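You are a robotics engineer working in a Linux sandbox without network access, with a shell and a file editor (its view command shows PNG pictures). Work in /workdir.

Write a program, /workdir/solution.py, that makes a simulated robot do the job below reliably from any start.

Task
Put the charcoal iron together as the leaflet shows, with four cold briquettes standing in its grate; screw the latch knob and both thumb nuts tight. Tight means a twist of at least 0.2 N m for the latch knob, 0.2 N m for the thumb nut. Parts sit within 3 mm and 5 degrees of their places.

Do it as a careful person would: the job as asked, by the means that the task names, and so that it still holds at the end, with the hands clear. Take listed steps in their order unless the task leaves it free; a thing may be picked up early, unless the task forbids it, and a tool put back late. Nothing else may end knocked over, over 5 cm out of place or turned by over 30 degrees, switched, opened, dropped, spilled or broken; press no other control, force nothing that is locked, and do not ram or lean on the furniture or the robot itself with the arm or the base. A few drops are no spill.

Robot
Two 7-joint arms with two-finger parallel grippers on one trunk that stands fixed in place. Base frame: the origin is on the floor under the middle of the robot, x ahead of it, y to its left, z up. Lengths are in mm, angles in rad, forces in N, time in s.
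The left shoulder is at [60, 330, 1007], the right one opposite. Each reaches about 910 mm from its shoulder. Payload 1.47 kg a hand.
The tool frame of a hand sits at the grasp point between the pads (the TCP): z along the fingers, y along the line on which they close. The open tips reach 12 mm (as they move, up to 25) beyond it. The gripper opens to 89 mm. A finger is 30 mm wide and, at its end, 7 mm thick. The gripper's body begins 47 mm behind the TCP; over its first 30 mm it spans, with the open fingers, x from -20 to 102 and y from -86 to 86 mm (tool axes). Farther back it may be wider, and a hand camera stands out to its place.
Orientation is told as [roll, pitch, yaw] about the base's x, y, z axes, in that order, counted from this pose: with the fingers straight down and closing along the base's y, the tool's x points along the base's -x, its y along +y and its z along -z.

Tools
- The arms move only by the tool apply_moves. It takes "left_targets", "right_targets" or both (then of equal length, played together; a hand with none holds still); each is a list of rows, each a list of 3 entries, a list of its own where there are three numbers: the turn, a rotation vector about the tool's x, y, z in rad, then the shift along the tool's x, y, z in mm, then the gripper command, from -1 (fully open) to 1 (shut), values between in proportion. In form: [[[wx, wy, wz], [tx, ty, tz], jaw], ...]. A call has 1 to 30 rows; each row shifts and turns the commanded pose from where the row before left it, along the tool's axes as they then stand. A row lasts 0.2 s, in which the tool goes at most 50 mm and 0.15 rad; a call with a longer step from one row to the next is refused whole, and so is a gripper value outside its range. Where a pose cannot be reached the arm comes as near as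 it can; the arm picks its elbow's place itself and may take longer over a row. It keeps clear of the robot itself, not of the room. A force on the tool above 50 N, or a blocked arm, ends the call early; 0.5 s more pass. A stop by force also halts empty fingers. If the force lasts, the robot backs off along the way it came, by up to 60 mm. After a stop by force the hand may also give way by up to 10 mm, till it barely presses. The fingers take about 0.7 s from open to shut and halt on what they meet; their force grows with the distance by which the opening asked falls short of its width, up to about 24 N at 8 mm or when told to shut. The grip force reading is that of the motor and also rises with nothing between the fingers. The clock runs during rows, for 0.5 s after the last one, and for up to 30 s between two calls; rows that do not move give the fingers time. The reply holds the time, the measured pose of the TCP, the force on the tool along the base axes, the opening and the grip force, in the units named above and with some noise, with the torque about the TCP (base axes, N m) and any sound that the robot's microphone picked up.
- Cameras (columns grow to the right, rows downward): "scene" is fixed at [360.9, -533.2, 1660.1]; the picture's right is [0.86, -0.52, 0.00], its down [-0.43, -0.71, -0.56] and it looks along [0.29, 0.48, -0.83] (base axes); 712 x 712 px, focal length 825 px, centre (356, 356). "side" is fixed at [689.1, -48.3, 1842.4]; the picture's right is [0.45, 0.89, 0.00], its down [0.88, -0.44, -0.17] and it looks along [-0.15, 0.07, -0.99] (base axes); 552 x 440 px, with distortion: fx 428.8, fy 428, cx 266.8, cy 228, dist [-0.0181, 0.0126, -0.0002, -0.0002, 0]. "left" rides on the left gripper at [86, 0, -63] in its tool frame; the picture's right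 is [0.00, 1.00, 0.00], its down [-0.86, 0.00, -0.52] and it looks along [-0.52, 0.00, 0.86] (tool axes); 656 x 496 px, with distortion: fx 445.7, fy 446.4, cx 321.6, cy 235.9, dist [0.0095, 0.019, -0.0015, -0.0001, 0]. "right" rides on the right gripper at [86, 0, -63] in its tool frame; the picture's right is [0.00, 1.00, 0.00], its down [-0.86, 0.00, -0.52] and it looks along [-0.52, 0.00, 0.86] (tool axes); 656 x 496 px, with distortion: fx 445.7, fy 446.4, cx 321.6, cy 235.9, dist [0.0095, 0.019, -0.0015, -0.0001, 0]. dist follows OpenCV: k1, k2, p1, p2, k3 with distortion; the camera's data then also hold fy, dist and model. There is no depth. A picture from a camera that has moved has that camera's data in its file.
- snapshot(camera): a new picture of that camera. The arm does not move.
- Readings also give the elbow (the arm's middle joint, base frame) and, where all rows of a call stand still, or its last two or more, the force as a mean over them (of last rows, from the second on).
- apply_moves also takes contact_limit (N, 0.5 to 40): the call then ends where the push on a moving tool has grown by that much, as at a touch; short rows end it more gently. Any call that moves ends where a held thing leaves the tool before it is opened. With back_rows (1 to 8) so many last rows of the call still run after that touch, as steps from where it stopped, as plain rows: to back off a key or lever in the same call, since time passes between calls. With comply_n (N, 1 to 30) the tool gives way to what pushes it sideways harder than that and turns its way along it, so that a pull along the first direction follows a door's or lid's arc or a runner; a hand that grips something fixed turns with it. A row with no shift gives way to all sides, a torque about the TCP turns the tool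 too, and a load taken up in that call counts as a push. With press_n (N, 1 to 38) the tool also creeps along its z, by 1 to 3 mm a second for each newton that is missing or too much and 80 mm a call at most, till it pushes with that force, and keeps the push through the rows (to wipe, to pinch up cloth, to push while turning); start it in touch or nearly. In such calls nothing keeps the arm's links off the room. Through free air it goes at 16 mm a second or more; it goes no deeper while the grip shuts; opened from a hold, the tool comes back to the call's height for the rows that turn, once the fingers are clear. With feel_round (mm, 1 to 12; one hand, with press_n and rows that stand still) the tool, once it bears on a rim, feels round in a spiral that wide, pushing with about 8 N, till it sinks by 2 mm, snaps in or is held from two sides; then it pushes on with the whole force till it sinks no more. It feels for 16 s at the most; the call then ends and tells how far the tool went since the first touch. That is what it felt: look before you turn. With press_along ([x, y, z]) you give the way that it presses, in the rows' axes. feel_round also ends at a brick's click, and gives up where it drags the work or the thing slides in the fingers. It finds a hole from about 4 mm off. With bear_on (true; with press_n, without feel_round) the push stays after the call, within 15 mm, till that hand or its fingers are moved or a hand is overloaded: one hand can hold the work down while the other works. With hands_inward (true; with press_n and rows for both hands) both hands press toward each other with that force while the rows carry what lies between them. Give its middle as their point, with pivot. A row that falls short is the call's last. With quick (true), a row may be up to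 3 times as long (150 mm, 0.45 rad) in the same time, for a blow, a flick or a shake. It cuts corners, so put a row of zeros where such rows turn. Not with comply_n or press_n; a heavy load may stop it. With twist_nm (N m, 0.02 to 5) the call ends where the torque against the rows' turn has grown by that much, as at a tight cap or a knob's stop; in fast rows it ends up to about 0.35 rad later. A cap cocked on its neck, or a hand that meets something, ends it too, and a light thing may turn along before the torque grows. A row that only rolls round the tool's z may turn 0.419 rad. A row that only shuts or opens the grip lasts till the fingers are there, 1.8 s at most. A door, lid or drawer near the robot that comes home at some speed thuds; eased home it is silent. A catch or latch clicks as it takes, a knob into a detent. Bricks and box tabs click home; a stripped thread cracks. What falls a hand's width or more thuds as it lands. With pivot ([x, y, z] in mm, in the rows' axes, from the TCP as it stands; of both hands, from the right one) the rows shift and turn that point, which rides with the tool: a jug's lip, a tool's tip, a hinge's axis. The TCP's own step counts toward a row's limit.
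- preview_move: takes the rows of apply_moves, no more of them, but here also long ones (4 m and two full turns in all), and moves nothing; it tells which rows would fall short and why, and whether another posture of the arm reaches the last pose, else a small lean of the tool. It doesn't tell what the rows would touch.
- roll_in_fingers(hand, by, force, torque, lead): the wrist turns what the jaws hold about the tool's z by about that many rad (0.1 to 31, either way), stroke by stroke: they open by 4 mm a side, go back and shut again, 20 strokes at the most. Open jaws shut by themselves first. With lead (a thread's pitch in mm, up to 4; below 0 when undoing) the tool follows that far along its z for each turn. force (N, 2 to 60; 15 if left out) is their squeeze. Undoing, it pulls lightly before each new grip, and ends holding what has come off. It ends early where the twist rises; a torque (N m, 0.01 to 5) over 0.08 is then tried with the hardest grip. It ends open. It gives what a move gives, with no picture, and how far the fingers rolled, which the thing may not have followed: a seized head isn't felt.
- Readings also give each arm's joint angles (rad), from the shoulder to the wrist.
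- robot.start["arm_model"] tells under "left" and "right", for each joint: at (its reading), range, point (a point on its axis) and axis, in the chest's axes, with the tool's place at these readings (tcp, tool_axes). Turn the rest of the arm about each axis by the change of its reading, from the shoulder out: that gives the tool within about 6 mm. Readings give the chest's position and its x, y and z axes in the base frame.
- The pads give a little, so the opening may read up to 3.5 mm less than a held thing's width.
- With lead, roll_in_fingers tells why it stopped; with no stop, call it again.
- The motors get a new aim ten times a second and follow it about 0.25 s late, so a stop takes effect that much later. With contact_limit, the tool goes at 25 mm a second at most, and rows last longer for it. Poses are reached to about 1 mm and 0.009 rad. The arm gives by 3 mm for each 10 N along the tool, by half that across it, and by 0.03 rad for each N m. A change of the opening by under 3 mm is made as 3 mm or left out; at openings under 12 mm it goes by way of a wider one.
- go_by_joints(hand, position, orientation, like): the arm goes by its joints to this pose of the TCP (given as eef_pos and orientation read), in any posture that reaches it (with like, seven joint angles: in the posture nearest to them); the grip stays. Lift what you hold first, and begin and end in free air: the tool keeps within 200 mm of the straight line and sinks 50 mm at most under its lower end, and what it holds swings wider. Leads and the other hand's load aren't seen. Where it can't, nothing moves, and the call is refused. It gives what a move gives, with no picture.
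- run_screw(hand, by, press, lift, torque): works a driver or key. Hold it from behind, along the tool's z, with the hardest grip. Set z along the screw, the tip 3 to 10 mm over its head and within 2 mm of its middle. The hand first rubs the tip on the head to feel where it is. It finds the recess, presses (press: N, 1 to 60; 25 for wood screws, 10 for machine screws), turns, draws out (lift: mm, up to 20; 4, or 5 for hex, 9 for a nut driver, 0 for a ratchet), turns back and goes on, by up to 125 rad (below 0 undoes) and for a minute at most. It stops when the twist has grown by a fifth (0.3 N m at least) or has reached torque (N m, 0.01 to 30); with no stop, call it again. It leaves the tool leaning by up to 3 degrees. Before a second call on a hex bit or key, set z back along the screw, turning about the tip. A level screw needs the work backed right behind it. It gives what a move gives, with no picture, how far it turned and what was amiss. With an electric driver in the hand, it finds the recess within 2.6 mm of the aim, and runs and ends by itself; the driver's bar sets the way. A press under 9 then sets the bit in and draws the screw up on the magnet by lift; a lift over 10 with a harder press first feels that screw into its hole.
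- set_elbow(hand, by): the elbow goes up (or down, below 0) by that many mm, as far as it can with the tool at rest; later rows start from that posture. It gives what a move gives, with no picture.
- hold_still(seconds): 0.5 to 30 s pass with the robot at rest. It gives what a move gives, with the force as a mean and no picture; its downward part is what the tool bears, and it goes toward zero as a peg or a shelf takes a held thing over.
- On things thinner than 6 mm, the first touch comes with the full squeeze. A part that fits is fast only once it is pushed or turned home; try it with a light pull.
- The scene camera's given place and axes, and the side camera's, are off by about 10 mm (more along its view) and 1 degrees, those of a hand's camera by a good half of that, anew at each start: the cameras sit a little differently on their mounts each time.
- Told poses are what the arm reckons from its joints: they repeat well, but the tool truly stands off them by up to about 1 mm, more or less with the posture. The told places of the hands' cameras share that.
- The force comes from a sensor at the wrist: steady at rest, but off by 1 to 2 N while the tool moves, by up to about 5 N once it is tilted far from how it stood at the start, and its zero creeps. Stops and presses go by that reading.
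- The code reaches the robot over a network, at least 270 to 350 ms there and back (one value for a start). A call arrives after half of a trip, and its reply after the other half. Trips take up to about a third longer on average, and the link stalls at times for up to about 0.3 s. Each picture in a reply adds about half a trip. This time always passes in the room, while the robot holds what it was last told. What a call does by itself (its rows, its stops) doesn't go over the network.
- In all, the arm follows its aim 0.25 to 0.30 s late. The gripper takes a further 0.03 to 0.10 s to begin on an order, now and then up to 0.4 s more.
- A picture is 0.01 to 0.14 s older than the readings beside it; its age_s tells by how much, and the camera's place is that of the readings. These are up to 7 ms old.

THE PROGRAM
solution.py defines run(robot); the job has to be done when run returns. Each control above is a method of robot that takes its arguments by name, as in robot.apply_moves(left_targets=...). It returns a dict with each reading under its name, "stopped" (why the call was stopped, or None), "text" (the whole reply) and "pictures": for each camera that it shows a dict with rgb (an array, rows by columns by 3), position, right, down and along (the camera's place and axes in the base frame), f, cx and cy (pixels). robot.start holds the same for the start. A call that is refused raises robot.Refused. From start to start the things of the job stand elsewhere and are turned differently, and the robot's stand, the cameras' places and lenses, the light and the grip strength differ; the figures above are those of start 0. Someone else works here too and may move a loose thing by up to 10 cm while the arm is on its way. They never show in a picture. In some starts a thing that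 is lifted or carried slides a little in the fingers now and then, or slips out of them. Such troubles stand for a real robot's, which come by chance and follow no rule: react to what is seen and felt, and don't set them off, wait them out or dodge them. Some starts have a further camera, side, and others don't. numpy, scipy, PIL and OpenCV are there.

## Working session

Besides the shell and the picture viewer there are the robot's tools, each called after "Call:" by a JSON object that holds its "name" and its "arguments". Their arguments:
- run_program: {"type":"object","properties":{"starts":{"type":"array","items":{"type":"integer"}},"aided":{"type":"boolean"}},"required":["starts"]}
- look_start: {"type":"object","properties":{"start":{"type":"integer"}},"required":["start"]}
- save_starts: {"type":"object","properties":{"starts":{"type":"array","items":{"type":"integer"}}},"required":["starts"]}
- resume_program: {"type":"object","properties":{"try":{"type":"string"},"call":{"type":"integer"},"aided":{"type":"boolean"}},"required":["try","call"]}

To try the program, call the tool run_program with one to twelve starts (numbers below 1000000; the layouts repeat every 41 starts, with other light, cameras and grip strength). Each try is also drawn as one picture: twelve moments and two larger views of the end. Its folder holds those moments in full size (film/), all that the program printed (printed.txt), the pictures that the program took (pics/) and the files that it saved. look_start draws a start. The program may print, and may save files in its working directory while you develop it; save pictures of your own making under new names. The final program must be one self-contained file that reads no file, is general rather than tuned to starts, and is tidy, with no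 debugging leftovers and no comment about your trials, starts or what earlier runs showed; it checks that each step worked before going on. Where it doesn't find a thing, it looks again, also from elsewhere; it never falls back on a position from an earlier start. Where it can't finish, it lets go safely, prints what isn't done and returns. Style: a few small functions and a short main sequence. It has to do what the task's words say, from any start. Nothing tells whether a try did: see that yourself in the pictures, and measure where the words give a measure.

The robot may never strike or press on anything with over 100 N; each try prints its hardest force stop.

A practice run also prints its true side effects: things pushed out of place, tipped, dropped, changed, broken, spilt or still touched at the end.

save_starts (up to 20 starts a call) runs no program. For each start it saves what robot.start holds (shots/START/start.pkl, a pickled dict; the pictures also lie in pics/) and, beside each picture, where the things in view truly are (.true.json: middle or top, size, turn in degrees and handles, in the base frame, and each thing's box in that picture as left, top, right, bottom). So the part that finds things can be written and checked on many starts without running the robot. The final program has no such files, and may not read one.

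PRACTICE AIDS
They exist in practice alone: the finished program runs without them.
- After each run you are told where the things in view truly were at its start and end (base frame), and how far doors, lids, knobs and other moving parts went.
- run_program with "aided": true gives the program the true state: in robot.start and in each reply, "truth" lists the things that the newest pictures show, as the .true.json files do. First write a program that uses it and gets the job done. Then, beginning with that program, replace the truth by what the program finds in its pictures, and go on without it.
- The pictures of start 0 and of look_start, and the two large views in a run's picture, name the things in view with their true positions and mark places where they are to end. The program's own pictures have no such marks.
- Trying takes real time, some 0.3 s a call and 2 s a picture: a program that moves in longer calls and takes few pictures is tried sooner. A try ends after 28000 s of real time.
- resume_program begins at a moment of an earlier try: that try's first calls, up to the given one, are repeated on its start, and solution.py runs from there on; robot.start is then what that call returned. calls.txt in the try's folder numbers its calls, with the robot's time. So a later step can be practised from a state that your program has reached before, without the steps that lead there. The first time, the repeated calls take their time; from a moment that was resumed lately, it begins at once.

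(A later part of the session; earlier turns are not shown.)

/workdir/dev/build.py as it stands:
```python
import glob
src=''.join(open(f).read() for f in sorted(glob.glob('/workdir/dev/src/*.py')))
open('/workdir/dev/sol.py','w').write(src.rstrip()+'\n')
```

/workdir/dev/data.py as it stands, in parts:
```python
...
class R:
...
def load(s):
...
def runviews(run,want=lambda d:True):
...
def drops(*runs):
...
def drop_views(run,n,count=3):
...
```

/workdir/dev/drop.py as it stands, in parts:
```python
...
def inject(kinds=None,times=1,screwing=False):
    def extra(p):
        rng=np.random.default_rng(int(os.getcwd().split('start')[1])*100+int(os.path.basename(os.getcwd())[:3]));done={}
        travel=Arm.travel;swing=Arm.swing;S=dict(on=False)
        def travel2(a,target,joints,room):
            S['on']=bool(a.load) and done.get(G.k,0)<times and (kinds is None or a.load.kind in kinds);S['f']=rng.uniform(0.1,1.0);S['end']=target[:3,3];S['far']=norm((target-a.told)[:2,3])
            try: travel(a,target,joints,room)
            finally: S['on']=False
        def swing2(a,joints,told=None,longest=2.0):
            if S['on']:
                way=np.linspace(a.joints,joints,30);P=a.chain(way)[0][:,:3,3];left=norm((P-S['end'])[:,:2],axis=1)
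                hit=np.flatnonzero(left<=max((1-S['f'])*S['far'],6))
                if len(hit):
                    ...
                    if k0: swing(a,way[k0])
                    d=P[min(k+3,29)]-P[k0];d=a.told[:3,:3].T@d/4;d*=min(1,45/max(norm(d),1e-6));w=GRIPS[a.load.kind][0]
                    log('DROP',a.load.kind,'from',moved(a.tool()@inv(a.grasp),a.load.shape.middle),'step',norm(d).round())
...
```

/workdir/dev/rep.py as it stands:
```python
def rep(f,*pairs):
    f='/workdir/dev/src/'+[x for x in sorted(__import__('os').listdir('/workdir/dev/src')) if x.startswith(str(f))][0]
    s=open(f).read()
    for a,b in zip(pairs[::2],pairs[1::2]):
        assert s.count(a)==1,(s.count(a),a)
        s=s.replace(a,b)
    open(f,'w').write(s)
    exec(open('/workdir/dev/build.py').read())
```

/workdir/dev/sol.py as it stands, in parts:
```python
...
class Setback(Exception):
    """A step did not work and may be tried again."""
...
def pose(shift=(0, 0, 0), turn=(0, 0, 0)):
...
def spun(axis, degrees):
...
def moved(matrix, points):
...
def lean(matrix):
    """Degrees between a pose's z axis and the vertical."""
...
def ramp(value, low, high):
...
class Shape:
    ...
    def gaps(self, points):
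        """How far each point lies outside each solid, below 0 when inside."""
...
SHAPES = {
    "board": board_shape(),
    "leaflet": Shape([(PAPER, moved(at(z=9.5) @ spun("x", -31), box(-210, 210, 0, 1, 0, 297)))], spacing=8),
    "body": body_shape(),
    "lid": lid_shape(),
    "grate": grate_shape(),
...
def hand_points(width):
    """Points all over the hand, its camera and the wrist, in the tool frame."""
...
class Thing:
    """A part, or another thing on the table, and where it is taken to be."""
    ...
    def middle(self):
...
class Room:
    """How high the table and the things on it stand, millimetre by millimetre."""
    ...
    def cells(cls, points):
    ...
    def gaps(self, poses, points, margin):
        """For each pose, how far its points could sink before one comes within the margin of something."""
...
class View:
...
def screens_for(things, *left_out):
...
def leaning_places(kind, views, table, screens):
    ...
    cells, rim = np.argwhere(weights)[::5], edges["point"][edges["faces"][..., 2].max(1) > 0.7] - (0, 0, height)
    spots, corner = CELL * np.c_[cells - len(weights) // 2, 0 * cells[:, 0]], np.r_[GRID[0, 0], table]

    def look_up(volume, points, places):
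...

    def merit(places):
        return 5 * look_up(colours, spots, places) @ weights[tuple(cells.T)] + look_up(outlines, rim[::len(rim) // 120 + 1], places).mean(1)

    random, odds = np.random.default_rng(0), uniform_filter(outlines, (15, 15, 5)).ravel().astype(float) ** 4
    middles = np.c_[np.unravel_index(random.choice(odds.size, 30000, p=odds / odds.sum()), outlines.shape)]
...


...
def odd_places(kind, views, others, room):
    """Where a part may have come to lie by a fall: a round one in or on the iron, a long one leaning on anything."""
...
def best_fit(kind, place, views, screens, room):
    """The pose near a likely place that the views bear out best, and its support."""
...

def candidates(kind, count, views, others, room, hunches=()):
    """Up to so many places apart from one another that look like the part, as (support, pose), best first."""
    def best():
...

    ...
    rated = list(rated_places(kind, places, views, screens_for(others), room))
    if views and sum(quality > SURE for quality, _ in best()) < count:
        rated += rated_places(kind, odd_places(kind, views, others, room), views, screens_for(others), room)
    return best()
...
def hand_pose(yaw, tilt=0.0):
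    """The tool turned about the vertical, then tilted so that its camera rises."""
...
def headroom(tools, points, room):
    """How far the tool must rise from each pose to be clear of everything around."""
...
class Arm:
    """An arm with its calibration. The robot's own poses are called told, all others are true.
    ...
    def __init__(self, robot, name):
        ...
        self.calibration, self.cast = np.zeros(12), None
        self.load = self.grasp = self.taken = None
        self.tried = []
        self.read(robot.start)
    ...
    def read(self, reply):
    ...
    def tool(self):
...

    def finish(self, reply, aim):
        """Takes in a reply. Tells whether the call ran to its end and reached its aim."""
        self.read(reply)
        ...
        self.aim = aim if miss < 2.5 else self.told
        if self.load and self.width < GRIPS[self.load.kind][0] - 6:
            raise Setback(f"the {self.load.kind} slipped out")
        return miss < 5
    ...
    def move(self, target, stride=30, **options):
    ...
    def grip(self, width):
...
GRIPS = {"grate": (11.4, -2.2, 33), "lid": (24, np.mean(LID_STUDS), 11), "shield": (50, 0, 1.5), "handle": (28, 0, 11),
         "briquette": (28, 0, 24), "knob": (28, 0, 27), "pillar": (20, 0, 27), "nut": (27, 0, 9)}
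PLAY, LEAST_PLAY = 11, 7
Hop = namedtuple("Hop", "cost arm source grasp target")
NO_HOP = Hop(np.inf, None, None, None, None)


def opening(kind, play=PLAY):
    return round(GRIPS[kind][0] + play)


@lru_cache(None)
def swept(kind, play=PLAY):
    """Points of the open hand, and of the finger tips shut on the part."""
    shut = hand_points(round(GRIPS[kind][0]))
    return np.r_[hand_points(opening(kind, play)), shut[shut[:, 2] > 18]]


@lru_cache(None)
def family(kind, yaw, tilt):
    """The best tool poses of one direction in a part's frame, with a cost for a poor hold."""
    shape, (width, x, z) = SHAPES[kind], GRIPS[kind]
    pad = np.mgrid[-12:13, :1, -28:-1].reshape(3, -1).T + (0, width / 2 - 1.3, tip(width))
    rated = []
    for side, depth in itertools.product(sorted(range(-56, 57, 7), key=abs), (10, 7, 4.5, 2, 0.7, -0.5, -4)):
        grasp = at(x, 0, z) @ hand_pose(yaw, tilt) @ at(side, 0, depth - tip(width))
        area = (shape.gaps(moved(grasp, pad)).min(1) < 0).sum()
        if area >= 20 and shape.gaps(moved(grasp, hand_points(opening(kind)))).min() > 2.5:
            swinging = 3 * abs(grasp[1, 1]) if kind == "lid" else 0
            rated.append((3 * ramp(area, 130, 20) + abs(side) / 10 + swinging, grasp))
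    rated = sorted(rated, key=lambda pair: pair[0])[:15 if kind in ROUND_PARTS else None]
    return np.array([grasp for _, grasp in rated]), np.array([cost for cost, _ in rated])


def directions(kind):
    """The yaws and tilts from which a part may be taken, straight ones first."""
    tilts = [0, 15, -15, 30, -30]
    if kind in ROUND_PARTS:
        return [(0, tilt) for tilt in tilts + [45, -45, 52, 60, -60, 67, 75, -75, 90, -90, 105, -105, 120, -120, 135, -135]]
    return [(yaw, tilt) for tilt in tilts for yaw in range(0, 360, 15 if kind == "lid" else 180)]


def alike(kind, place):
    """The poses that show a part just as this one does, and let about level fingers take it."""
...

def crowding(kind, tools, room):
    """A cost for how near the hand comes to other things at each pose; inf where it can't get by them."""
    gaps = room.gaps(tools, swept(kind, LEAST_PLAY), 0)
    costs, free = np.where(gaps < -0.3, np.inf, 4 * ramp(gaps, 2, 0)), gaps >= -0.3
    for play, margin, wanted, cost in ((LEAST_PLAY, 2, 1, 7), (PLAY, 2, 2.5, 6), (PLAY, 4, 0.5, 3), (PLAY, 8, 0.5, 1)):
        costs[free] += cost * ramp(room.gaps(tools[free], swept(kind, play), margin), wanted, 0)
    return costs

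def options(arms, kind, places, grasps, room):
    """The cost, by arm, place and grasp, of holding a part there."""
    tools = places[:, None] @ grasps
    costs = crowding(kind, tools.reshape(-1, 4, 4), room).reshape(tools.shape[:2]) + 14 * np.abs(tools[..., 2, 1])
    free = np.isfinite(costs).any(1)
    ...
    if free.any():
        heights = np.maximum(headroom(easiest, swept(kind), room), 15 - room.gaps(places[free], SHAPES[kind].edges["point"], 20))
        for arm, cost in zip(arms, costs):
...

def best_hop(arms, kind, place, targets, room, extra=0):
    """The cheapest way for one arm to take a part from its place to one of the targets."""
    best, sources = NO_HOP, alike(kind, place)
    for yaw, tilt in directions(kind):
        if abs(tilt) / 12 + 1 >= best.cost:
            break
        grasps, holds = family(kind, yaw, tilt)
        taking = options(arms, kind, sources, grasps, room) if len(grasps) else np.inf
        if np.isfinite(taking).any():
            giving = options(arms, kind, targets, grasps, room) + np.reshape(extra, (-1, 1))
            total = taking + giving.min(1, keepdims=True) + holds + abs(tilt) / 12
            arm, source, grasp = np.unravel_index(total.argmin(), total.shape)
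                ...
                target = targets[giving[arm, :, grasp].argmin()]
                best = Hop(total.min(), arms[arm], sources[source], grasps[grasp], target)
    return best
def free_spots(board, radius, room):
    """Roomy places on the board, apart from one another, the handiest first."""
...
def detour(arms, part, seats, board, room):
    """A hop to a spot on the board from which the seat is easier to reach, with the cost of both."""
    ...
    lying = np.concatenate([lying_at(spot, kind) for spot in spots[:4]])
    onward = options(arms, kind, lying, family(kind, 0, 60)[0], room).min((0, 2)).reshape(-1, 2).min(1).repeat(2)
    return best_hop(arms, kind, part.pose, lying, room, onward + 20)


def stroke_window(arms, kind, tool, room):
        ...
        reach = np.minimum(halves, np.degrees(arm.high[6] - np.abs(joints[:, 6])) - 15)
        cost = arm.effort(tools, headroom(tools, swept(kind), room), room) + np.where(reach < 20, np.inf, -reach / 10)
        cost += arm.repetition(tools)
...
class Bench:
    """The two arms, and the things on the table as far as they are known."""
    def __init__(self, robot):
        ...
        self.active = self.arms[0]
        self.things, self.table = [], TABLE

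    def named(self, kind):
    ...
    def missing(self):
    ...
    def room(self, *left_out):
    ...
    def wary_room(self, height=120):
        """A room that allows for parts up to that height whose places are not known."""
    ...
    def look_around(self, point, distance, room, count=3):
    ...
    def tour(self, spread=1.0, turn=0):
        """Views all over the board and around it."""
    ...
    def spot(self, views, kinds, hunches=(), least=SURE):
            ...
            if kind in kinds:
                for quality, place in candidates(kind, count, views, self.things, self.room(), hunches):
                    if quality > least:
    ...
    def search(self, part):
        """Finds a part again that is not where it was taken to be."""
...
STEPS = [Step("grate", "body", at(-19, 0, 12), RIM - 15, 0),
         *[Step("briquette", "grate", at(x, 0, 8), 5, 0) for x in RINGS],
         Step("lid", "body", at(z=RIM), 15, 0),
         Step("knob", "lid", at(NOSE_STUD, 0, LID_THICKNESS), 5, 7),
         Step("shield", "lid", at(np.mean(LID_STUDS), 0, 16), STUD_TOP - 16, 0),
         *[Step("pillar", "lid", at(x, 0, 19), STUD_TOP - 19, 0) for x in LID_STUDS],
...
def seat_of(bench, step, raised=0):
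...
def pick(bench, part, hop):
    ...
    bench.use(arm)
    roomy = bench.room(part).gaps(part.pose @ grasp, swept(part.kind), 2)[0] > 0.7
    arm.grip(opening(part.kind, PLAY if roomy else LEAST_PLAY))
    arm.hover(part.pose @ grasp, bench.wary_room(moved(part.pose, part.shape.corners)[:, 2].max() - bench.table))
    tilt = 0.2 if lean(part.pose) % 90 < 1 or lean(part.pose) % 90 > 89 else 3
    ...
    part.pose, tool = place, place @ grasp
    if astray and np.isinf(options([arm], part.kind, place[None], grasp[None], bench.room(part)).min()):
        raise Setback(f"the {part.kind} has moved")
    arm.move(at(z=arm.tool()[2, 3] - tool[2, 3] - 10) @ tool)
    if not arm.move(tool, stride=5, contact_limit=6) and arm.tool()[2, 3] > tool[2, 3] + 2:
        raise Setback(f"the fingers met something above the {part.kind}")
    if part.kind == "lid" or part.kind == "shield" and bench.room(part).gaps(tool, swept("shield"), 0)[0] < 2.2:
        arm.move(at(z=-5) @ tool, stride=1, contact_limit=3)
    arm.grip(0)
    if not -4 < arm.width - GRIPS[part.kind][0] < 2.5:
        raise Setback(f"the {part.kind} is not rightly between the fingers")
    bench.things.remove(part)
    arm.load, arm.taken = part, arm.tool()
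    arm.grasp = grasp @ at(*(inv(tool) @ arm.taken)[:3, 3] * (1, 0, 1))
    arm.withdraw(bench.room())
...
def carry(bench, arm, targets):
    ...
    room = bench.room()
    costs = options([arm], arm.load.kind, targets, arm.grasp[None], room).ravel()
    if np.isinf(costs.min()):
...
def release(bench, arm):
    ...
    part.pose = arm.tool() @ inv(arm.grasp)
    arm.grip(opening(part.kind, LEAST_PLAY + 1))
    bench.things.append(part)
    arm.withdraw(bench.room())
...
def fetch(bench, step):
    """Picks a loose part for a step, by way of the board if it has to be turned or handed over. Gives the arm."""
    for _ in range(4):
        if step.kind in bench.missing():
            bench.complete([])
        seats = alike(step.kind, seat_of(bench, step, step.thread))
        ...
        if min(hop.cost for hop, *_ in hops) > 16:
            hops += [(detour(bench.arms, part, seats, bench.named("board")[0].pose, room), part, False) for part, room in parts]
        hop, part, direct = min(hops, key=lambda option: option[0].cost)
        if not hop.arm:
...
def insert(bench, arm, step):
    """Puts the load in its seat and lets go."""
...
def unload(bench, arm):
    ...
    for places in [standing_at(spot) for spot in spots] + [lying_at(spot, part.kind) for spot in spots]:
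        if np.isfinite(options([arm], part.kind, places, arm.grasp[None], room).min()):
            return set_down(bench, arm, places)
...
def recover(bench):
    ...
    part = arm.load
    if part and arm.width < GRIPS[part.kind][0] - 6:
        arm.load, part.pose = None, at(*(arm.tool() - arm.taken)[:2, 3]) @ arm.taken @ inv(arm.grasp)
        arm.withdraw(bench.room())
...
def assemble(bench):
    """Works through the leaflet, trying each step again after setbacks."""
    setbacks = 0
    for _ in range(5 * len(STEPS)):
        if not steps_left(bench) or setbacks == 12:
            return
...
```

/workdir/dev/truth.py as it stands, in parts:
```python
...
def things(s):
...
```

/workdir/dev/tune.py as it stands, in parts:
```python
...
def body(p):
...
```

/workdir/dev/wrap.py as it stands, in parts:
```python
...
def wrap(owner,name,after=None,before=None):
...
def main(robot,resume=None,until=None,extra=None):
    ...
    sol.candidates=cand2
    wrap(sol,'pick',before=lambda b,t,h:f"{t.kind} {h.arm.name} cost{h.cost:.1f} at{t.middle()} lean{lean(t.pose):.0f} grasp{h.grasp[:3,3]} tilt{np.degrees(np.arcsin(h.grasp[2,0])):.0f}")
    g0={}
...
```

```bash
cd /workdir/dev; cat > /tmp/e3.py <<'EOF'
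import sys; sys.path.insert(0,'/workdir/dev')
from rep import rep
rep(4,'''def best_fit(kind, place, views, screens, room):
''','''def best_fit(kind, place, views, screens, room, tries=4):
''','''for _, guess in scanned[:4]]''','''for _, guess in scanned[:tries]]''',
'''def rated_places(kind, places, views, screens, room):
''','''def rated_places(kind, places, views, screens, room, tries=4):
''','''best_fit(kind, place, near, screens, room)''','''best_fit(kind, place, near, screens, room, tries)''',
'''views, screens_for(others), room)
    return best()''','''views, screens_for(others), room, 36)
    return best()''')
EOF
python3 /tmp/e3.py; cat > f9.py <<'EOF'
"false round parts on the iron"
from data import *
import time
for run in sys.argv[1:]:
    D=pickle.load(open(f'/workdir/runs/{run}/views.pkl','rb'))['views'];L=open(f'/workdir/runs/{run}/log.txt').read().split('\n')
    step=None;pairs={}
    for i,l in enumerate(L):
        m=re.search(r'==== STEP (\d+)',l)
        if m: step=int(m[1])
        if '> sits' in l: cur=[]
        m=re.search(r'snap \w+ (\d+)',l)
        if m and step is not None and 'cur' in dir(): cur.append(int(m[1]))
        if '< sits True' in l: pairs[step]=cur[:2]
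    for step,kinds in ((1,['briquette']),(3,['briquette']),(5,['knob']),(7,['pillar']),(8,['pillar']),(10,['nut']),(11,['nut'])):
        if step not in pairs: continue
        V=list(runviews(run,lambda d:d['k'] in pairs[step]));th=[Thing(*x) for x in D[pairs[step][-1]+1]['things']] if pairs[step][-1]+1<len(D) else V[-1].things;room=Room(th[0].pose[2,3]-12,th);body=[t for t in th if t.kind=='body'][0]
        for kind in kinds:
            t0=time.time();R=sorted(rated_places(kind,odd_places(kind,V,th,room),V,screens_for(th),room,36),key=lambda r:-r[0])
            print(run,step,kind,f'{time.time()-t0:.0f}s',len(R),*[f"q{q:.2f} {moved(inv(body.pose)@y,SHAPES[kind].middle).round()} l{lean(y):.0f}" for q,y in R[:2]],flush=True)
EOF
ls -d /workdir/runs/027_*; (timeout 570 python3 f9.py 027_start1 027_start3 027_start6 027_start8 > /tmp/f3a.txt 2>&1 &) ; timeout 570 python3 f9.py 026_start21 026_start19 026_start26 026_start17 > /tmp/f3b.txt 2>&1; cat /tmp/f3a.txt /tmp/f3b.txt
```

```text
/workdir/runs/027_start10
/workdir/runs/027_start11
/workdir/runs/027_start12
/workdir/runs/027_start14
/workdir/runs/027_start15
/workdir/runs/027_start16
/workdir/runs/027_start3
/workdir/runs/027_start4
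/workdir/runs/027_start6
/workdir/runs/027_start8
Traceback (most recent call last):
  File "/workdir/dev/f9.py", line 5, in <module>
    D=pickle.load(open(f'/workdir/runs/{run}/views.pkl','rb'))['views'];L=open(f'/workdir/runs/{run}/log.txt').read().split('\n')
                  ~~~~^^^^^^^^^^^^^^^^^^^^^^^^^^^^^^^^^^^^^^^
FileNotFoundError: [Errno 2] No such file or directory: '/workdir/runs/027_start1/views.pkl'
026_start21 1 briquette 15s 14 q0.34 [-82.  43.  84.] l90 q0.33 [-60. -19.  47.] l61
026_start21 3 briquette 18s 15 q0.38 [-43.  37.  81.] l90 q0.33 [-50.  37.  71.] l90
026_start21 5 knob 21s 18 q0.28 [ 42. -19. 169.] l67 q0.26 [ 49. -14. 163.] l67
026_start21 7 pillar 19s 16 q0.30 [-115.   39.   88.] l90 q0.30 [-46.  46.  99.] l90
026_start21 8 pillar 18s 14 q0.40 [-110.   35.   99.] l90 q0.38 [-109.  -37.   99.] l90
026_start21 10 nut 13s 12 q0.35 [-54.  25. 103.] l90 q0.33 [-87.  31.  96.] l90
026_start21 11 nut 10s 9 q0.39 [-92. -23. 102.] l90 q0.36 [-78.  22. 165.] l74
026_start19 1 briquette 16s 15 q0.36 [-57.  10.  47.] l12 q0.31 [34.  3. 48.] l30
026_start19 3 briquette 13s 12 q0.37 [ 88. -24.  23.] l90 q0.34 [49. 12. 42.] l64
026_start19 5 knob 22s 19 q0.25 [-100.    4.  101.] l90 q0.25 [-111.   16.   92.] l28
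026_start19 7 pillar 20s 16 q0.34 [ 59. -22.  87.] l90 q0.34 [ 51. -19. 101.] l31
026_start19 8 pillar 18s 15 q0.32 [-113.  -39.   89.] l90 q0.31 [-111.   36.   99.] l90
026_start19 10 nut 13s 12 q0.33 [85. 19. 87.] l90 q0.32 [ 77.  20. 105.] l83
026_start19 11 nut 12s 11 q0.37 [-54. -19. 170.] l100 q0.36 [-108.  -50.   86.] l72
026_start26 1 briquette 15s 14 q0.32 [44.  1. 45.] l51 q0.29 [30. 26. 71.] l69
026_start26 3 briquette 18s 17 q0.31 [39. 20. 72.] l90 q0.30 [51. 14. 36.] l90
026_start26 5 knob 22s 19 q0.24 [-100.   -3.  103.] l90 q0.21 [94.  0. 89.] l59
026_start26 7 pillar 20s 17 q0.27 [-53.  47.  99.] l90 q0.27 [-115.   39.   87.] l90
026_start26 8 pillar 15s 13 q0.30 [-112.   40.   98.] l90 q0.26 [-91.  29. 108.] l69
026_start26 10 nut 11s 11 q0.35 [-118.   -8.   86.] l90 q0.32 [-28.  20. 165.] l101
026_start26 11 nut 9s 9 q0.40 [-127.  -15.   87.] l90 q0.35 [-121.   -8.   87.] l90
026_start17 1 briquette 14s 15 q0.33 [38.  4. 46.] l30 q0.33 [-58.   9.  45.] l0
026_start17 3 briquette 12s 13 q0.40 [-0. 20. 47.] l30 q0.38 [43. 12. 71.] l29
026_start17 5 knob 21s 19 q0.24 [95. -1. 91.] l57 q0.23 [90. -8. 88.] l84
026_start17 7 pillar 21s 18 q0.32 [-52.  45.  99.] l90 q0.30 [ 58. -22.  92.] l60
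026_start17 8 pillar 16s 12 q0.25 [ 35. -24. 100.] l57 q0.24 [-107.   30.  108.] l71
026_start17 10 nut 13s 12 q0.48 [ 64. -27.  86.] l68 q0.37 [14. 56. 87.] l90
026_start17 11 nut 13s 11 q0.36 [19. 33. 98.] l80 q0.36 [-99.  23. 177.] l64
```

```bash
cd /workdir/dev; pgrep -fa f9.py; grep -n "tries\|odd_places\|sunk_in" src/*.py; sed -n '/    def complete/,/    def refit/p' src/7_bench.py
```

```text
src/1_geometry.py:169:    def entries(self, eye, points, swell=-0.03):
src/1_geometry.py:185:        shown[shown] = self.entries(eye, edges["point"][shown]).min(1) > 0.997
src/2_models.py:129:            depths = [self.shape.entries(eye, part, 0).min(1) for part in np.array_split(ground, 20)]
src/3_vision.py:70:                entries = shape.entries(moved(back, eye), moved(back, points[close]), 0.7).min(1)
src/3_vision.py:71:                shown[close] = (1 - entries) * depths[close] < 2.5
src/4_finding.py:96:def odd_places(kind, views, others, room):
src/4_finding.py:131:def best_fit(kind, place, views, screens, room, tries=4):
src/4_finding.py:135:    fitted = [fit(shape, guess, views, screens, (9, 7, 5, 4, 3, 3), spreads(5, 4, 12, 12)) for _, guess in scanned[:tries]]
src/4_finding.py:164:def sunk_in(points, screens):
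src/4_finding.py:169:def rated_places(kind, places, views, screens, room, tries=4):
src/4_finding.py:175:            quality, place = best_fit(kind, place, near, screens, room, tries)
src/4_finding.py:177:            if kind not in ROUND_PARTS or sunk_in(moved(place, (shape.edges["point"] + shape.middle) / 2), screens) < 0.1:
src/4_finding.py:191:        rated += rated_places(kind, odd_places(kind, views, others, room), views, screens_for(others), room, 36)
    def complete(self, views, hunches=()):
        """Looks closer, and then from elsewhere, until no part is missing."""
        for spread, turn in ((1, 0), (1.3, 40), (0.8, -40)):
            for place in self.spot(views, PARTS, hunches):
                self.spot(self.look_around(place[:3, 3], 260, self.wary_room()), PARTS, [place], SURE - 0.05)
            if not self.missing():
                return
            views = self.tour(spread, turn)
        self.spot(views, PARTS, hunches, SURE - 0.05)
        if self.missing():
            raise Setback(f"not found: {', '.join(self.missing())}")

    def search(self, part):
        """Finds a part again that is not where it was taken to be."""
        self.things = [thing for thing in self.things if thing is not part]
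        self.complete(self.look_around(part.middle(), 340, self.wary_room()), [part.pose])

    def refit(self, thing, views, spread, held=(), widely=False):
```

```bash
cd /workdir/dev
cat > /tmp/e4.py <<'EOF'
import sys; sys.path.insert(0,'/workdir/dev')
from rep import rep
rep(4,'''def candidates(kind, count, views, others, room, hunches=()):
''','''def candidates(kind, count, views, others, room, hunches=(), fallen=False):
''','''    if views and sum(quality''','''    if fallen and views and sum(quality''',
'''    def merit(places):
        return 5 * look_up(colours, spots, places) @ weights[tuple(cells.T)] + look_up(outlines, rim[::len(rim) // 120 + 1], places).mean(1)
''','''    def merit(places):
        return np.concatenate([5 * look_up(colours, spots, some) @ weights[tuple(cells.T)] + look_up(outlines, rim, some).mean(1)
                               for some in np.array_split(places, len(places) // 500)])
''','''    spots, corner = CELL * np.c_[cells - len(weights) // 2, 0 * cells[:, 0]], np.r_[GRID[0, 0], table]
''','''    spots, rim = CELL * np.c_[cells - len(weights) // 2, 0 * cells[:, 0]], rim[::len(rim) // 120 + 1]
    corner = np.r_[GRID[0, 0], table]
''')
rep(7,'''        self.things, self.table = [], TABLE
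''','''        self.things, self.table, self.begun = [], TABLE, False
''','''candidates(kind, count, views, self.things, self.room(), hunches):''','''candidates(kind, count, views, self.things, self.room(), hunches, self.begun):''',
'''        for spread, turn in ((1, 0), (1.3, 40), (0.8, -40)):
            for place in self.spot(views, PARTS, hunches):
                self.spot(self.look_around(place[:3, 3], 260, self.wary_room()), PARTS, [place], SURE - 0.05)
            if not self.missing():
                return
            views = self.tour(spread, turn)
        self.spot(views, PARTS, hunches, SURE - 0.05)
        if self.missing():
            raise Setback(f"not found: {', '.join(self.missing())}")
''','''        for least, elsewhere in ((0.45, None), (0.43, (1, 0)), (0.41, (1.3, 40)), (0.39, (0.8, -40))):
            for place in self.spot(self.tour(*elsewhere) if elsewhere else views, PARTS, hunches):
                self.spot(self.look_around(place[:3, 3], 260, self.wary_room()), PARTS, [place], least)
            if not self.missing():
                return
        raise Setback(f"not found: {', '.join(self.missing())}")
''')
rep(5,'''        self.load = self.grasp = self.taken = None
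''','''        self.load = self.grasp = self.span = self.taken = None
''','''        if self.load and self.width < GRIPS[self.load.kind][0] - 6:
''','''        if self.lost_load():
''','''    def finish(self, reply, aim):
''','''    def lost_load(self):
        return self.load and self.width < self.span - 6

    def finish(self, reply, aim):
''')
rep(6,'''Hop = namedtuple("Hop", "cost arm source grasp target")
NO_HOP = Hop(np.inf, None, None, None, None)


def opening(kind, play=PLAY):
    return round(GRIPS[kind][0] + play)


@lru_cache(None)
def swept(kind, play=PLAY):
    """Points of the open hand, and of the finger tips shut on the part."""
    shut = hand_points(round(GRIPS[kind][0]))
    return np.r_[hand_points(opening(kind, play)), shut[shut[:, 2] > 18]]


@lru_cache(None)
def family(kind, yaw, tilt):
    """The best tool poses of one direction in a part's frame, with a cost for a poor hold."""
    shape, (width, x, z) = SHAPES[kind], GRIPS[kind]
    pad = np.mgrid[-12:13, :1, -28:-1].reshape(3, -1).T + (0, width / 2 - 1.3, tip(width))
    rated = []
    for side, depth in itertools.product(sorted(range(-56, 57, 7), key=abs), (10, 7, 4.5, 2, 0.7, -0.5, -4)):
        grasp = at(x, 0, z) @ hand_pose(yaw, tilt) @ at(side, 0, depth - tip(width))
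        area = (shape.gaps(moved(grasp, pad)).min(1) < 0).sum()
        if area >= 20 and shape.gaps(moved(grasp, hand_points(opening(kind)))).min() > 2.5:
            swinging = 3 * abs(grasp[1, 1]) if kind == "lid" else 0
            rated.append((3 * ramp(area, 130, 20) + abs(side) / 10 + swinging, grasp))
    rated = sorted(rated, key=lambda pair: pair[0])[:15 if kind in ROUND_PARTS else None]
    return np.array([grasp for _, grasp in rated]), np.array([cost for cost, _ in rated])


def directions(kind):
    """The yaws and tilts from which a part may be taken, straight ones first."""
    tilts = [0, 15, -15, 30, -30]
    if kind in ROUND_PARTS:
        return [(0, tilt) for tilt in tilts + [45, -45, 52, 60, -60, 67, 75, -75, 90, -90, 105, -105, 120, -120, 135, -135]]
    return [(yaw, tilt) for tilt in tilts for yaw in range(0, 360, 15 if kind == "lid" else 180)]
''','''Family = namedtuple("Family", "width tilt grasps costs")
Hop = namedtuple("Hop", "cost arm source width grasp target")
NO_HOP = Hop(np.inf, None, None, None, None, None)


def opening(kind):
    return round(GRIPS[kind][0] + PLAY)


@lru_cache(None)
def swept(width, play=PLAY):
    """Points of the open hand, and of the finger tips shut on a part of that width."""
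    shut = hand_points(round(width))
    return np.r_[hand_points(round(width + play)), shut[shut[:, 2] > 18]]


def family(kind, pinch, width, tilt, depths, count=None):
    """The best tool poses, in a part's frame, that are slid sideways and inward from a pinch, with a cost for a poor hold."""
    shape, rated = SHAPES[kind], []
    pad = np.mgrid[-12:13, :1, -28:-1].reshape(3, -1).T + (0, width / 2 - 1.3, tip(width))
    for side, depth in itertools.product(sorted(range(-56, 57, 7), key=abs), depths):
        grasp = pinch @ spun("y", tilt) @ at(side, 0, depth - tip(width))
        area = min((shape.gaps(moved(grasp, pad * (1, way, 1))).min(1) < 0).sum() for way in (1, -1))
        if area >= 20 and shape.gaps(moved(grasp, hand_points(round(width + PLAY)))).min() > 2.5:
            swinging = 3 * abs(grasp[1, 1]) if kind == "lid" else 0
            rated.append((3 * ramp(area, 130, 20) + abs(side) / 10 + swinging, grasp))
    rated = sorted(rated, key=lambda pair: pair[0])[:count]
    return Family(width, tilt, np.array([grasp for _, grasp in rated]), np.array([cost for cost, _ in rated]))


@lru_cache(None)
def usual_family(kind, yaw, tilt):
    width, x, z = GRIPS[kind]
    depths = 10, 7, 4.5, 2, 0.7, -0.5, -4
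    return family(kind, at(x, 0, z) @ hand_pose(yaw), width, tilt, depths, 15 if kind in ROUND_PARTS else None)


def usual_families(kind):
    """The grasps with which a part can be put in its seat, straight ones first."""
    tilts, yaws = [0, 15, -15, 30, -30], range(0, 360, 15 if kind == "lid" else 180)
    if kind in ROUND_PARTS:
        tilts, yaws = tilts + [45, -45, 52, 60, -60, 67, 75, -75, 90, -90, 105, -105, 120, -120, 135, -135], [0]
    return (usual_family(kind, yaw, tilt) for tilt in tilts for yaw in yaws)


def level_families(kind, place):
    """Grasps with level fingers across any side of a part, however it lies."""
    axes = alike(kind, place)[0][:3, :3].T
    for tilt, (x, y, z) in itertools.product((0, 20, -20), [*axes, *-axes]):
        pinch = inv(place) @ at(*moved(place, SHAPES[kind].middle)) @ hand_pose(np.degrees(np.arctan2(-x, y)))
        across = moved(inv(pinch), SHAPES[kind].corners)[:, 1]
        if abs(z) < 0.6 and np.ptp(across) < 70:
            yield family(kind, pinch @ at(y=across.min() + np.ptp(across) / 2), round(np.ptp(across)), tilt, range(-6, 18))
''','''def crowding(kind, tools, room):
''','''def crowding(width, tools, room):
''','''swept(kind, LEAST_PLAY), 0)''','''swept(width, LEAST_PLAY), 0)''','''swept(kind, play), margin)''','''swept(width, play), margin)''',
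'''def options(arms, kind, places, grasps, room):
    """The cost, by arm, place and grasp, of holding a part there."""
    tools = places[:, None] @ grasps
    costs = crowding(kind, ''','''def options(arms, kind, places, width, grasps, room):
    """The cost, by arm, place and grasp, of holding a part there."""
    tools = places[:, None] @ grasps
    costs = crowding(width, ''','''headroom(easiest, swept(kind), room)''','''headroom(easiest, swept(width), room)''',
'''def best_hop(arms, kind, place, targets, room, extra=0):
    """The cheapest way for one arm to take a part from its place to one of the targets."""
    best, sources = NO_HOP, alike(kind, place)
    for yaw, tilt in directions(kind):
        if abs(tilt) / 12 + 1 >= best.cost:
            break
        grasps, holds = family(kind, yaw, tilt)
        taking = options(arms, kind, sources, grasps, room) if len(grasps) else np.inf
        if np.isfinite(taking).any():
            giving = options(arms, kind, targets, grasps, room) + np.reshape(extra, (-1, 1))
''','''def best_hop(arms, kind, place, targets, room, extra=0, anyhow=False):
    """The cheapest way for one arm to take a part from its place to one of the targets."""
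    best, sources = NO_HOP, place[None] if anyhow else alike(kind, place)
    for width, tilt, grasps, holds in level_families(kind, place) if anyhow else usual_families(kind):
        if abs(tilt) / 12 + 1 >= best.cost:
            break
        taking = options(arms, kind, sources, width, grasps, room) if len(grasps) else np.inf
        if np.isfinite(taking).any():
            giving = options(arms, kind, targets, width, grasps, room) + np.reshape(extra, (-1, 1))
''','''sources[source], grasps[grasp], target)''','''sources[source], width, grasps[grasp], target)''',
'''    onward = options(arms, kind, lying, family(kind, 0, 60)[0], room).min((0, 2)).reshape(-1, 2).min(1).repeat(2)
    return best_hop(arms, kind, part.pose, lying, room, onward + 20)
''','''    width, _, grasps, _ = usual_family(kind, 0, 60)
    onward = options(arms, kind, lying, width, grasps, room).min((0, 2)).reshape(-1, 2).min(1).repeat(2)
    return best_hop(arms, kind, part.pose, lying, room, onward + 20)


def escape(arms, part, board, room):
    """A hop that takes a part out of an awkward place to a free spot, tilted as it is."""
    foot = np.r_[part.middle()[:2], moved(part.pose, part.shape.corners)[:, 2].min()]
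    targets = [at(*spot) @ spun("z", yaw) @ at(*-foot) @ part.pose
               for spot in free_spots(board, part.shape.radius, room)[:3] for yaw in range(0, 360, 45)]
    return best_hop(arms, part.kind, part.pose, np.array(targets), room, 30, anyhow=True) if targets else NO_HOP
''','''headroom(tools, swept(kind), room), room) + np.where''','''headroom(tools, swept(GRIPS[kind][0]), room), room) + np.where''')
rep(8,'''    roomy = bench.room(part).gaps(part.pose @ grasp, swept(part.kind), 2)[0] > 0.7
    arm.grip(opening(part.kind, PLAY if roomy else LEAST_PLAY))
''','''    roomy = bench.room(part).gaps(part.pose @ grasp, swept(hop.width), 2)[0] > 0.7
    arm.grip(round(hop.width + (PLAY if roomy else LEAST_PLAY)))
''','''options([arm], part.kind, place[None], grasp[None], bench.room(part))''','''options([arm], part.kind, place[None], hop.width, grasp[None], bench.room(part))''',
'''    arm.move(at(z=arm.tool()[2, 3] - tool[2, 3] - 10) @ tool)
''','''    between_fingers = (0, 0, 1) - tool[2, 1] * tool[:3, 1]
    arm.move(at(*between_fingers / between_fingers[2] * (arm.tool()[2, 3] - tool[2, 3] - 10)) @ tool)
''','''swept("shield"), 0)''','''swept(hop.width), 0)''',
'''    if not -4 < arm.width - GRIPS[part.kind][0] < 2.5:
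''','''    if not -4 < arm.width - hop.width < 2.5:
''','''    arm.load, arm.taken = part, arm.tool()
''','''    arm.load, arm.span, arm.taken = part, hop.width, arm.tool()
''','''options([arm], arm.load.kind, targets, arm.grasp[None], room)''','''options([arm], arm.load.kind, targets, arm.span, arm.grasp[None], room)''',
'''    arm.grip(opening(part.kind, LEAST_PLAY + 1))
''','''    arm.grip(round(arm.span + LEAST_PLAY + 1))
''','''            hops += [(detour(bench.arms, part, seats, bench.named("board")[0].pose, room), part, False) for part, room in parts]
''','''            hops += [(detour(bench.arms, part, seats, board, room), part, False) for part, room in parts]
        if min(hop.cost for hop, *_ in hops) > 45:
            hops += [(escape(bench.arms, part, board, room), part, False) for part, room in parts]
''','''    for _ in range(4):
        if step.kind in bench.missing():
''','''    board = bench.named("board")[0].pose
    for _ in range(5):
        if step.kind in bench.missing():
''','''options([arm], part.kind, places, arm.grasp[None], room)''','''options([arm], part.kind, places, arm.span, arm.grasp[None], room)''',
'''    if part and arm.width < GRIPS[part.kind][0] - 6:
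''','''    if arm.lost_load():
''','''    setbacks = 0
    for _ in range(5 * len(STEPS)):
''','''    bench.begun, setbacks = True, 0
    for _ in range(5 * len(STEPS)):
''')
EOF
python3 /tmp/e4.py; cat p1.py | head -40; grep -n "family(\|swept(\|opening(\|directions(\|crowding(\|options(" src/*.py *.py | grep -v "^sol" | cut -c1-170
```

```text
"offline: bench from a run's last view"
import sys,time
from data import *
def bench_of(run,k=-1,fixed=None):
    D=pickle.load(open(f'/workdir/runs/{run}/views.pkl','rb'));r=R();r.start=D['start'];b=Bench(r)
    b.things=[Thing(*x) for x in D['views'][k]['things']];b.table=b.things[0].pose[2,3]-12
    body=b.named('body')[0]
    for t in b.things:
        if (np.abs(moved(inv(body.pose),t.middle())[:2])<(125,20)).all(): t.loose=False
    return b
def picture(b,centre,name,mm=140,pts=None):
    h=b.room().heights[0];x,y=Room.cells(np.array([*centre[:2],0.]));w=h[x-mm:x+mm,y-mm:y+mm]
    im=cv2.applyColorMap(np.clip((w-738)*3,0,255).astype(np.uint8),cv2.COLORMAP_TURBO)[::-1,::-1]
    return cv2.resize(im,None,fx=2,fy=2,interpolation=cv2.INTER_NEAREST)
def why(b,part,seats):
    room=b.room(part);kind=part.kind;src=alike(kind,part.pose)
    for yaw,tilt in directions(kind):
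        g,hold=family(kind,yaw,tilt)
        if not len(g): print(tilt,'no family');continue
        tools=src[:,None]@g;out=[]
        for m in (2,0): out.append(room.gaps(tools,swept(kind),m).max())
        t=options(b.arms,kind,src,g,room).min();s=options(b.arms,kind,seats,g,room).min()
        print(f'{tilt:5d} n{len(g)} gap2 {out[0]:.1f} gap0 {out[1]:.1f} take {t:.1f} give {s:.1f}')
if __name__=='__main__':
    ims=[]
    for run,kind,step in(('026_start11','knob',6),('026_start4','nut',12)):
        b=bench_of(run);part=b.next_parts(kind)[0];print(run,part.middle(),lean(part.pose),part.pose[:3,2])
        why(b,part,alike(kind,seat_of(b,STEPS[step],7)));ims.append(picture(b,part.middle(),run))
        print(free_spots(b.named('board')[0].pose,part.shape.radius,b.room(part))[:4])
    cv2.imwrite('/workdir/view/p1.png',np.hstack(ims))
src/6_planning.py:12:def opening(kind):
src/6_planning.py:17:def swept(width, play=PLAY):
src/6_planning.py:23:def family(kind, pinch, width, tilt, depths, count=None):
src/6_planning.py:38:def usual_family(kind, yaw, tilt):
src/6_planning.py:41:    return family(kind, at(x, 0, z) @ hand_pose(yaw), width, tilt, depths, 15 if kind in ROUND_PARTS else None)
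src/6_planning.py:49:    return (usual_family(kind, yaw, tilt) for tilt in tilts for yaw in yaws)
src/6_planning.py:59:            yield family(kind, pinch @ at(y=across.min() + np.ptp(across) / 2), round(np.ptp(across)), tilt, range(-6, 18))
src/6_planning.py:73:def crowding(width, tools, room):
src/6_planning.py:75:    gaps = room.gaps(tools, swept(width, LEAST_PLAY), 0)
src/6_planning.py:78:        costs[free] += cost * ramp(room.gaps(tools[free], swept(width, play), margin), wanted, 0)
src/6_planning.py:82:def options(arms, kind, places, width, grasps, room):
src/6_planning.py:85:    costs = crowding(width, tools.reshape(-1, 4, 4), room).reshape(tools.shape[:2]) + 14 * np.abs(tools[..., 2, 1])
src/6_planning.py:89:        heights = np.maximum(headroom(easiest, swept(width), room), 15 - room.gaps(places[free], SHAPES[kind].edges["point"], 20))
src/6_planning.py:101:        taking = options(arms, kind, sources, width, grasps, room) if len(grasps) else np.inf
src/6_planning.py:103:            giving = options(arms, kind, targets, width, grasps, room) + np.reshape(extra, (-1, 1))
src/6_planning.py:145:    width, _, grasps, _ = usual_family(kind, 0, 60)
src/6_planning.py:146:    onward = options(arms, kind, lying, width, grasps, room).min((0, 2)).reshape(-1, 2).min(1).repeat(2)
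src/6_planning.py:161:    free = room.gaps(tools, hand_points(opening(kind)), 4) > 1
src/6_planning.py:167:        cost = arm.effort(tools, headroom(tools, swept(GRIPS[kind][0]), room), room) + np.where(reach < 20, np.inf, -reach / 10)
src/8_steps.py:56:    roomy = bench.room(part).gaps(part.pose @ grasp, swept(hop.width), 2)[0] > 0.7
src/8_steps.py:66:    if astray and np.isinf(options([arm], part.kind, place[None], hop.width, grasp[None], bench.room(part)).min()):
src/8_steps.py:72:    if part.kind == "lid" or part.kind == "shield" and bench.room(part).gaps(tool, swept(hop.width), 0)[0] < 2.2:
src/8_steps.py:87:    costs = options([arm], arm.load.kind, targets, arm.span, arm.grasp[None], room).ravel()
src/8_steps.py:192:    back = [(np.eye(4), opening(kind))] + [(spun("z", roll / 8), opening(kind))] * 8
src/8_steps.py:194:    arm.play(back + [(shift, opening(kind)), (np.eye(4), opening(kind)), (np.eye(4), 0)])
src/8_steps.py:241:    arm.grip(opening(part.kind))
src/8_steps.py:248:    arm.grip(opening(part.kind))
src/8_steps.py:259:        if np.isfinite(options([arm], part.kind, places, arm.span, arm.grasp[None], room).min()):
base.py:4:np.set_printoptions(precision=2,suppress=True,linewidth=170)
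d6.py:10:for yaw,tilt in directions('knob'):
d6.py:11:    g,h=family('knob',yaw,tilt)
d6.py:12:    if len(g): print(tilt,options(b.arms,'knob',alike('knob',k.pose),g,room).min(2).ravel())
data.py:33:np.set_printoptions(precision=2,suppress=True,linewidth=200)
load0.py:4:np.set_printoptions(precision=2,suppress=True,linewidth=170)
o2.py:16:        target=targets[options([arm],arm.load.kind,targets,arm.grasp[None],bench.room()).argmin()]
o2.py:24:            costs=options([arm],step.kind,targets,arm.grasp[None],b.room()).ravel();out.append(f"c{costs.min():.0f}")
p1.py:17:    for yaw,tilt in directions(kind):
p1.py:18:        g,hold=family(kind,yaw,tilt)
p1.py:21:        for m in (2,0): out.append(room.gaps(tools,swept(kind),m).max())
p1.py:22:        t=options(b.arms,kind,src,g,room).min();s=options(b.arms,kind,seats,g,room).min()
p2.py:8:arm.width=arm.opening=opening('nut')
wrap.py:8:np.set_printoptions(precision=1,suppress=True,linewidth=200)
```

```bash
cd /workdir/dev; cat > f10.py <<'EOF'
"all drops: find, then plan"
from data import *
import time
for run,n,kind,p in drops(*sorted(os.path.basename(x) for x in glob.glob('/workdir/runs/'+os.environ.get('R','029')+'_*'))):
    if f"{run.split('start')[1]}:{n}" not in sys.argv[1:]: continue
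    V=drop_views(run,n);th=V[0].things;D=pickle.load(open(f'/workdir/runs/{run}/views.pkl','rb'));r=R();r.start=D['start'];b=Bench(r);b.things=th;b.table=th[0].pose[2,3]-12
    k=[int(m[2]) for m in re.finditer(r'\[(\d+) .*==== STEP (\d+)',open(f'/workdir/runs/{run}/log.txt').read()) if int(m[1])<n][-1];step=STEPS[k]
    t0=time.time();q,y=candidates(kind,1,V,th,b.room(),(),True)[0];part=Thing(kind,y);b.things.append(part);room=b.room(part);t1=time.time()
    seats=alike(kind,seat_of(b,step,step.thread));o=[]
    for f in (lambda:best_hop(b.arms,kind,part.pose,seats,room),lambda:detour(b.arms,part,seats,th[0].pose,room),lambda:escape(b.arms,part,th[0].pose,room)):
        t=time.time();h=f();o.append(f"{h.cost:.0f}"+(f" w{h.width} roll{np.degrees(np.arcsin((h.source@h.grasp)[2,1])):.0f} lean{180-lean(h.source@h.grasp):.0f}" if h.arm else '')+f" ({time.time()-t:.0f}s) |")
    print(run,n,kind,f"q{q:.2f} {part.middle().round()} lean{lean(y):.0f} {t1-t0:.0f}s |",*o,flush=True)
EOF
(timeout 570 python3 f10.py 56:175 61:177 69:169 69:953 48:632 48:1313 56:1643 69:1228 > /tmp/f3a.txt 2>&1 &) ; timeout 570 python3 f10.py 46:111 53:108 59:111 70:110 56:113 69:1164 48:307 61:998 > /tmp/f3b.txt 2>&1; sleep 45; cat /tmp/f3a.txt /tmp/f3b.txt
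```

```text
029_start48 632 knob q0.61 [479. -71. 838.] lean75 28s | 5 w28 roll0 lean45 (2s) | 7 w28 roll0 lean45 (1s) | 32 w28 roll-0 lean0 (12s) |
029_start48 1313 shield q0.84 [ 467. -237.  759.] lean12 2s | inf (0s) | inf (0s) | 54 w50 roll0 lean0 (2s) |
029_start56 175 briquette q0.52 [534. 113. 786.] lean90 36s | inf (8s) | 50 w28 roll17 lean17 (7s) | 31 w40 roll0 lean0 (14s) |
029_start56 1643 shield q0.70 [649.  35. 754.] lean0 2s | inf (0s) | inf (0s) | inf (1s) |
029_start61 177 briquette q0.47 [492. -22. 790.] lean78 31s | 9 w28 roll0 lean26 (1s) | 8 w28 roll0 lean18 (1s) | 31 w28 roll0 lean0 (13s) |
029_start69 169 briquette q0.48 [649.  86. 786.] lean90 26s | inf (1s) | 30 w28 roll0 lean23 (10s) | 36 w28 roll-0 lean0 (9s) |
029_start46 111 grate q0.64 [593. 176. 794.] lean22 15s | 6 w11.4 roll22 lean22 (4s) | inf (0s) | inf (0s) |
029_start48 307 briquette q0.71 [425. 248. 766.] lean90 2s | 7 w28 roll-0 lean45 (3s) | 7 w28 roll-0 lean45 (1s) | 30 w28 roll-0 lean0 (19s) |
029_start53 108 grate q0.60 [473. 100. 815.] lean28 16s | 0 w11.4 roll-0 lean28 (0s) | inf (0s) | inf (0s) |
029_start56 113 grate q0.60 [440.  84. 784.] lean8 7s | 2 w11.4 roll-7 lean8 (0s) | inf (0s) | inf (0s) |
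029_start59 111 grate q0.63 [518.  14. 829.] lean29 35s | 1 w11.4 roll-0 lean29 (0s) | 3 w11.4 roll-0 lean29 (1s) | inf (0s) |
029_start61 998 briquette q0.42 [486. -18. 791.] lean83 10s | 6 w28 roll0 lean38 (1s) | 8 w28 roll0 lean38 (1s) | 32 w28 roll-0 lean0 (10s) |
029_start69 1164 knob q0.77 [ 709. -178.  765.] lean77 1s | 7 w28 roll-0 lean2 (3s) | 9 w28 roll-0 lean10 (2s) | 31 w28 roll0 lean0 (9s) |
029_start70 110 grate q0.58 [569. 100. 814.] lean26 19s | 2 w11.4 roll-0 lean26 (0s) | inf (0s) | inf (0s) |
```

```bash
cd /workdir/dev; cat /tmp/f3a.txt | tail -3; cat ../solution.py; python3 - <<'EOF'
s=open('/workdir/dev/drop.py').read()
s=s.replace("w=GRIPS[a.load.kind][0]","w=a.span")
s=s.replace("        travel=Arm.travel;","        kinds=None if int(os.getcwd().split('start')[1])%2==0 else ('grate','knob','shield','pillar','handle','nut')\n        travel=Arm.travel;")
open('/workdir/dev/drop.py','w').write(s)
s=open('/workdir/dev/wrap.py').read()
s=s.replace("cost{h.cost:.1f} at","cost{h.cost:.1f} w{h.width} at")
open('/workdir/dev/wrap.py','w').write(s)
EOF
python3 -m pyflakes sol.py 2>&1 | head; cp sol.py sol_030.py; (timeout 500 python3 o1.py 5 > /tmp/f3a.txt 2>&1 &) ; timeout 500 python3 o1.py 13 2>&1 | tail -25; sleep 10; tail -25 /tmp/f3a.txt
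```

```text
029_start56 1643 shield q0.70 [649.  35. 754.] lean0 2s | inf (0s) | inf (0s) | inf (1s) |
029_start61 177 briquette q0.47 [492. -22. 790.] lean78 31s | 9 w28 roll0 lean26 (1s) | 8 w28 roll0 lean18 (1s) | 31 w28 roll0 lean0 (13s) |
029_start69 169 briquette q0.48 [649.  86. 786.] lean90 26s | inf (1s) | 30 w28 roll0 lean23 (10s) | 36 w28 roll-0 lean0 (9s) |
import sys
sys.path.insert(0, '/workdir/dev')
import wrap, drop
def run(robot):
    wrap.main(robot, extra=drop.inject())
python3.13: No module named pyflakes
Traceback (most recent call last):
  File "/workdir/dev/o1.py", line 13, in <module>
    try: b.survey()
         ~~~~~~~~^^
  File "/workdir/dev/sol.py", line 1268, in survey
    self.spot(views, [kind for kind in PARTS if kind not in ROUND_PARTS])
    ~~~~~~~~~^^^^^^^^^^^^^^^^^^^^^^^^^^^^^^^^^^^^^^^^^^^^^^^^^^^^^^^^^^^^
  File "/workdir/dev/sol.py", line 1282, in spot
    for quality, place in candidates(kind, count, views, self.things, self.room(), hunches, self.begun):
                                                                                            ^^^^^^^^^^
AttributeError: 'Bench' object has no attribute 'begun'
Traceback (most recent call last):
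  File "/workdir/dev/o1.py", line 13, in <module>
    try: b.survey()
         ~~~~~~~~^^
  File "/workdir/dev/sol.py", line 1268, in survey
    self.spot(views, [kind for kind in PARTS if kind not in ROUND_PARTS])
    ~~~~~~~~~^^^^^^^^^^^^^^^^^^^^^^^^^^^^^^^^^^^^^^^^^^^^^^^^^^^^^^^^^^^^
  File "/workdir/dev/sol.py", line 1282, in spot
    for quality, place in candidates(kind, count, views, self.things, self.room(), hunches, self.begun):
                                                                                            ^^^^^^^^^^
AttributeError: 'Bench' object has no attribute 'begun'
029_start69 953 briquette q0.58 [619. -53. 791.] lean76 24s | inf (1s) | 35 w28 roll17 lean17 (13s) | inf (3s) |
```

```bash
cd /workdir/dev; cat o1.py; pgrep -fa f10.py
```

```text
"offline: survey on saved views"
import sys,time
from data import *
for s in map(int,sys.argv[1:]):
    arms,views,T=load(s);t0=time.time()
    b=Bench.__new__(Bench);b.arms=list(arms.values());b.active=b.arms[0];b.things=[];b.table=TABLE
    over=[v for k,v in enumerate(views) if k==0 or v.arm is not views[k-1].arm];it=iter(over)
    b.look=lambda *a:[next(it)];b.tour=lambda *a:[v for v in views if v not in over] if not a else print('  TOUR') or [];b.look_around=lambda p,*a:print('  around',p,b.missing()) or []
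    import sol;c0=sol.candidates;Q=[]
    def cand(kind,n,*a):
        r=c0(kind,n+1,*a);Q.append(kind[:2]+':'+','.join(f'{q:.2f}' for q,_ in r));return r[:n]
    sol.candidates=cand
    try: b.survey()
    except Setback as e: print(e)
    sol.candidates=c0
    out=[]
    for t in b.things:
        if t.kind in('board','leaflet'): continue
        m=t.middle();o=min([x for x in T if x['kind']==t.kind],key=lambda x:norm(x['centre']-m));d=norm(o['centre']-m)
        if d>2.5 or abs(lean(t.pose)-o['tilt'])>4: out.append(f"{t.kind} {d:.1f} {lean(t.pose):.0f}~{o['tilt']}")
    print(s,round(time.time()-t0),' '.join(Q),out,flush=True)
    pickle.dump(([a.calibration for a in b.arms],[(t.kind,t.pose) for t in b.things]),open(f'/tmp/all{s}.pkl','wb'))
```

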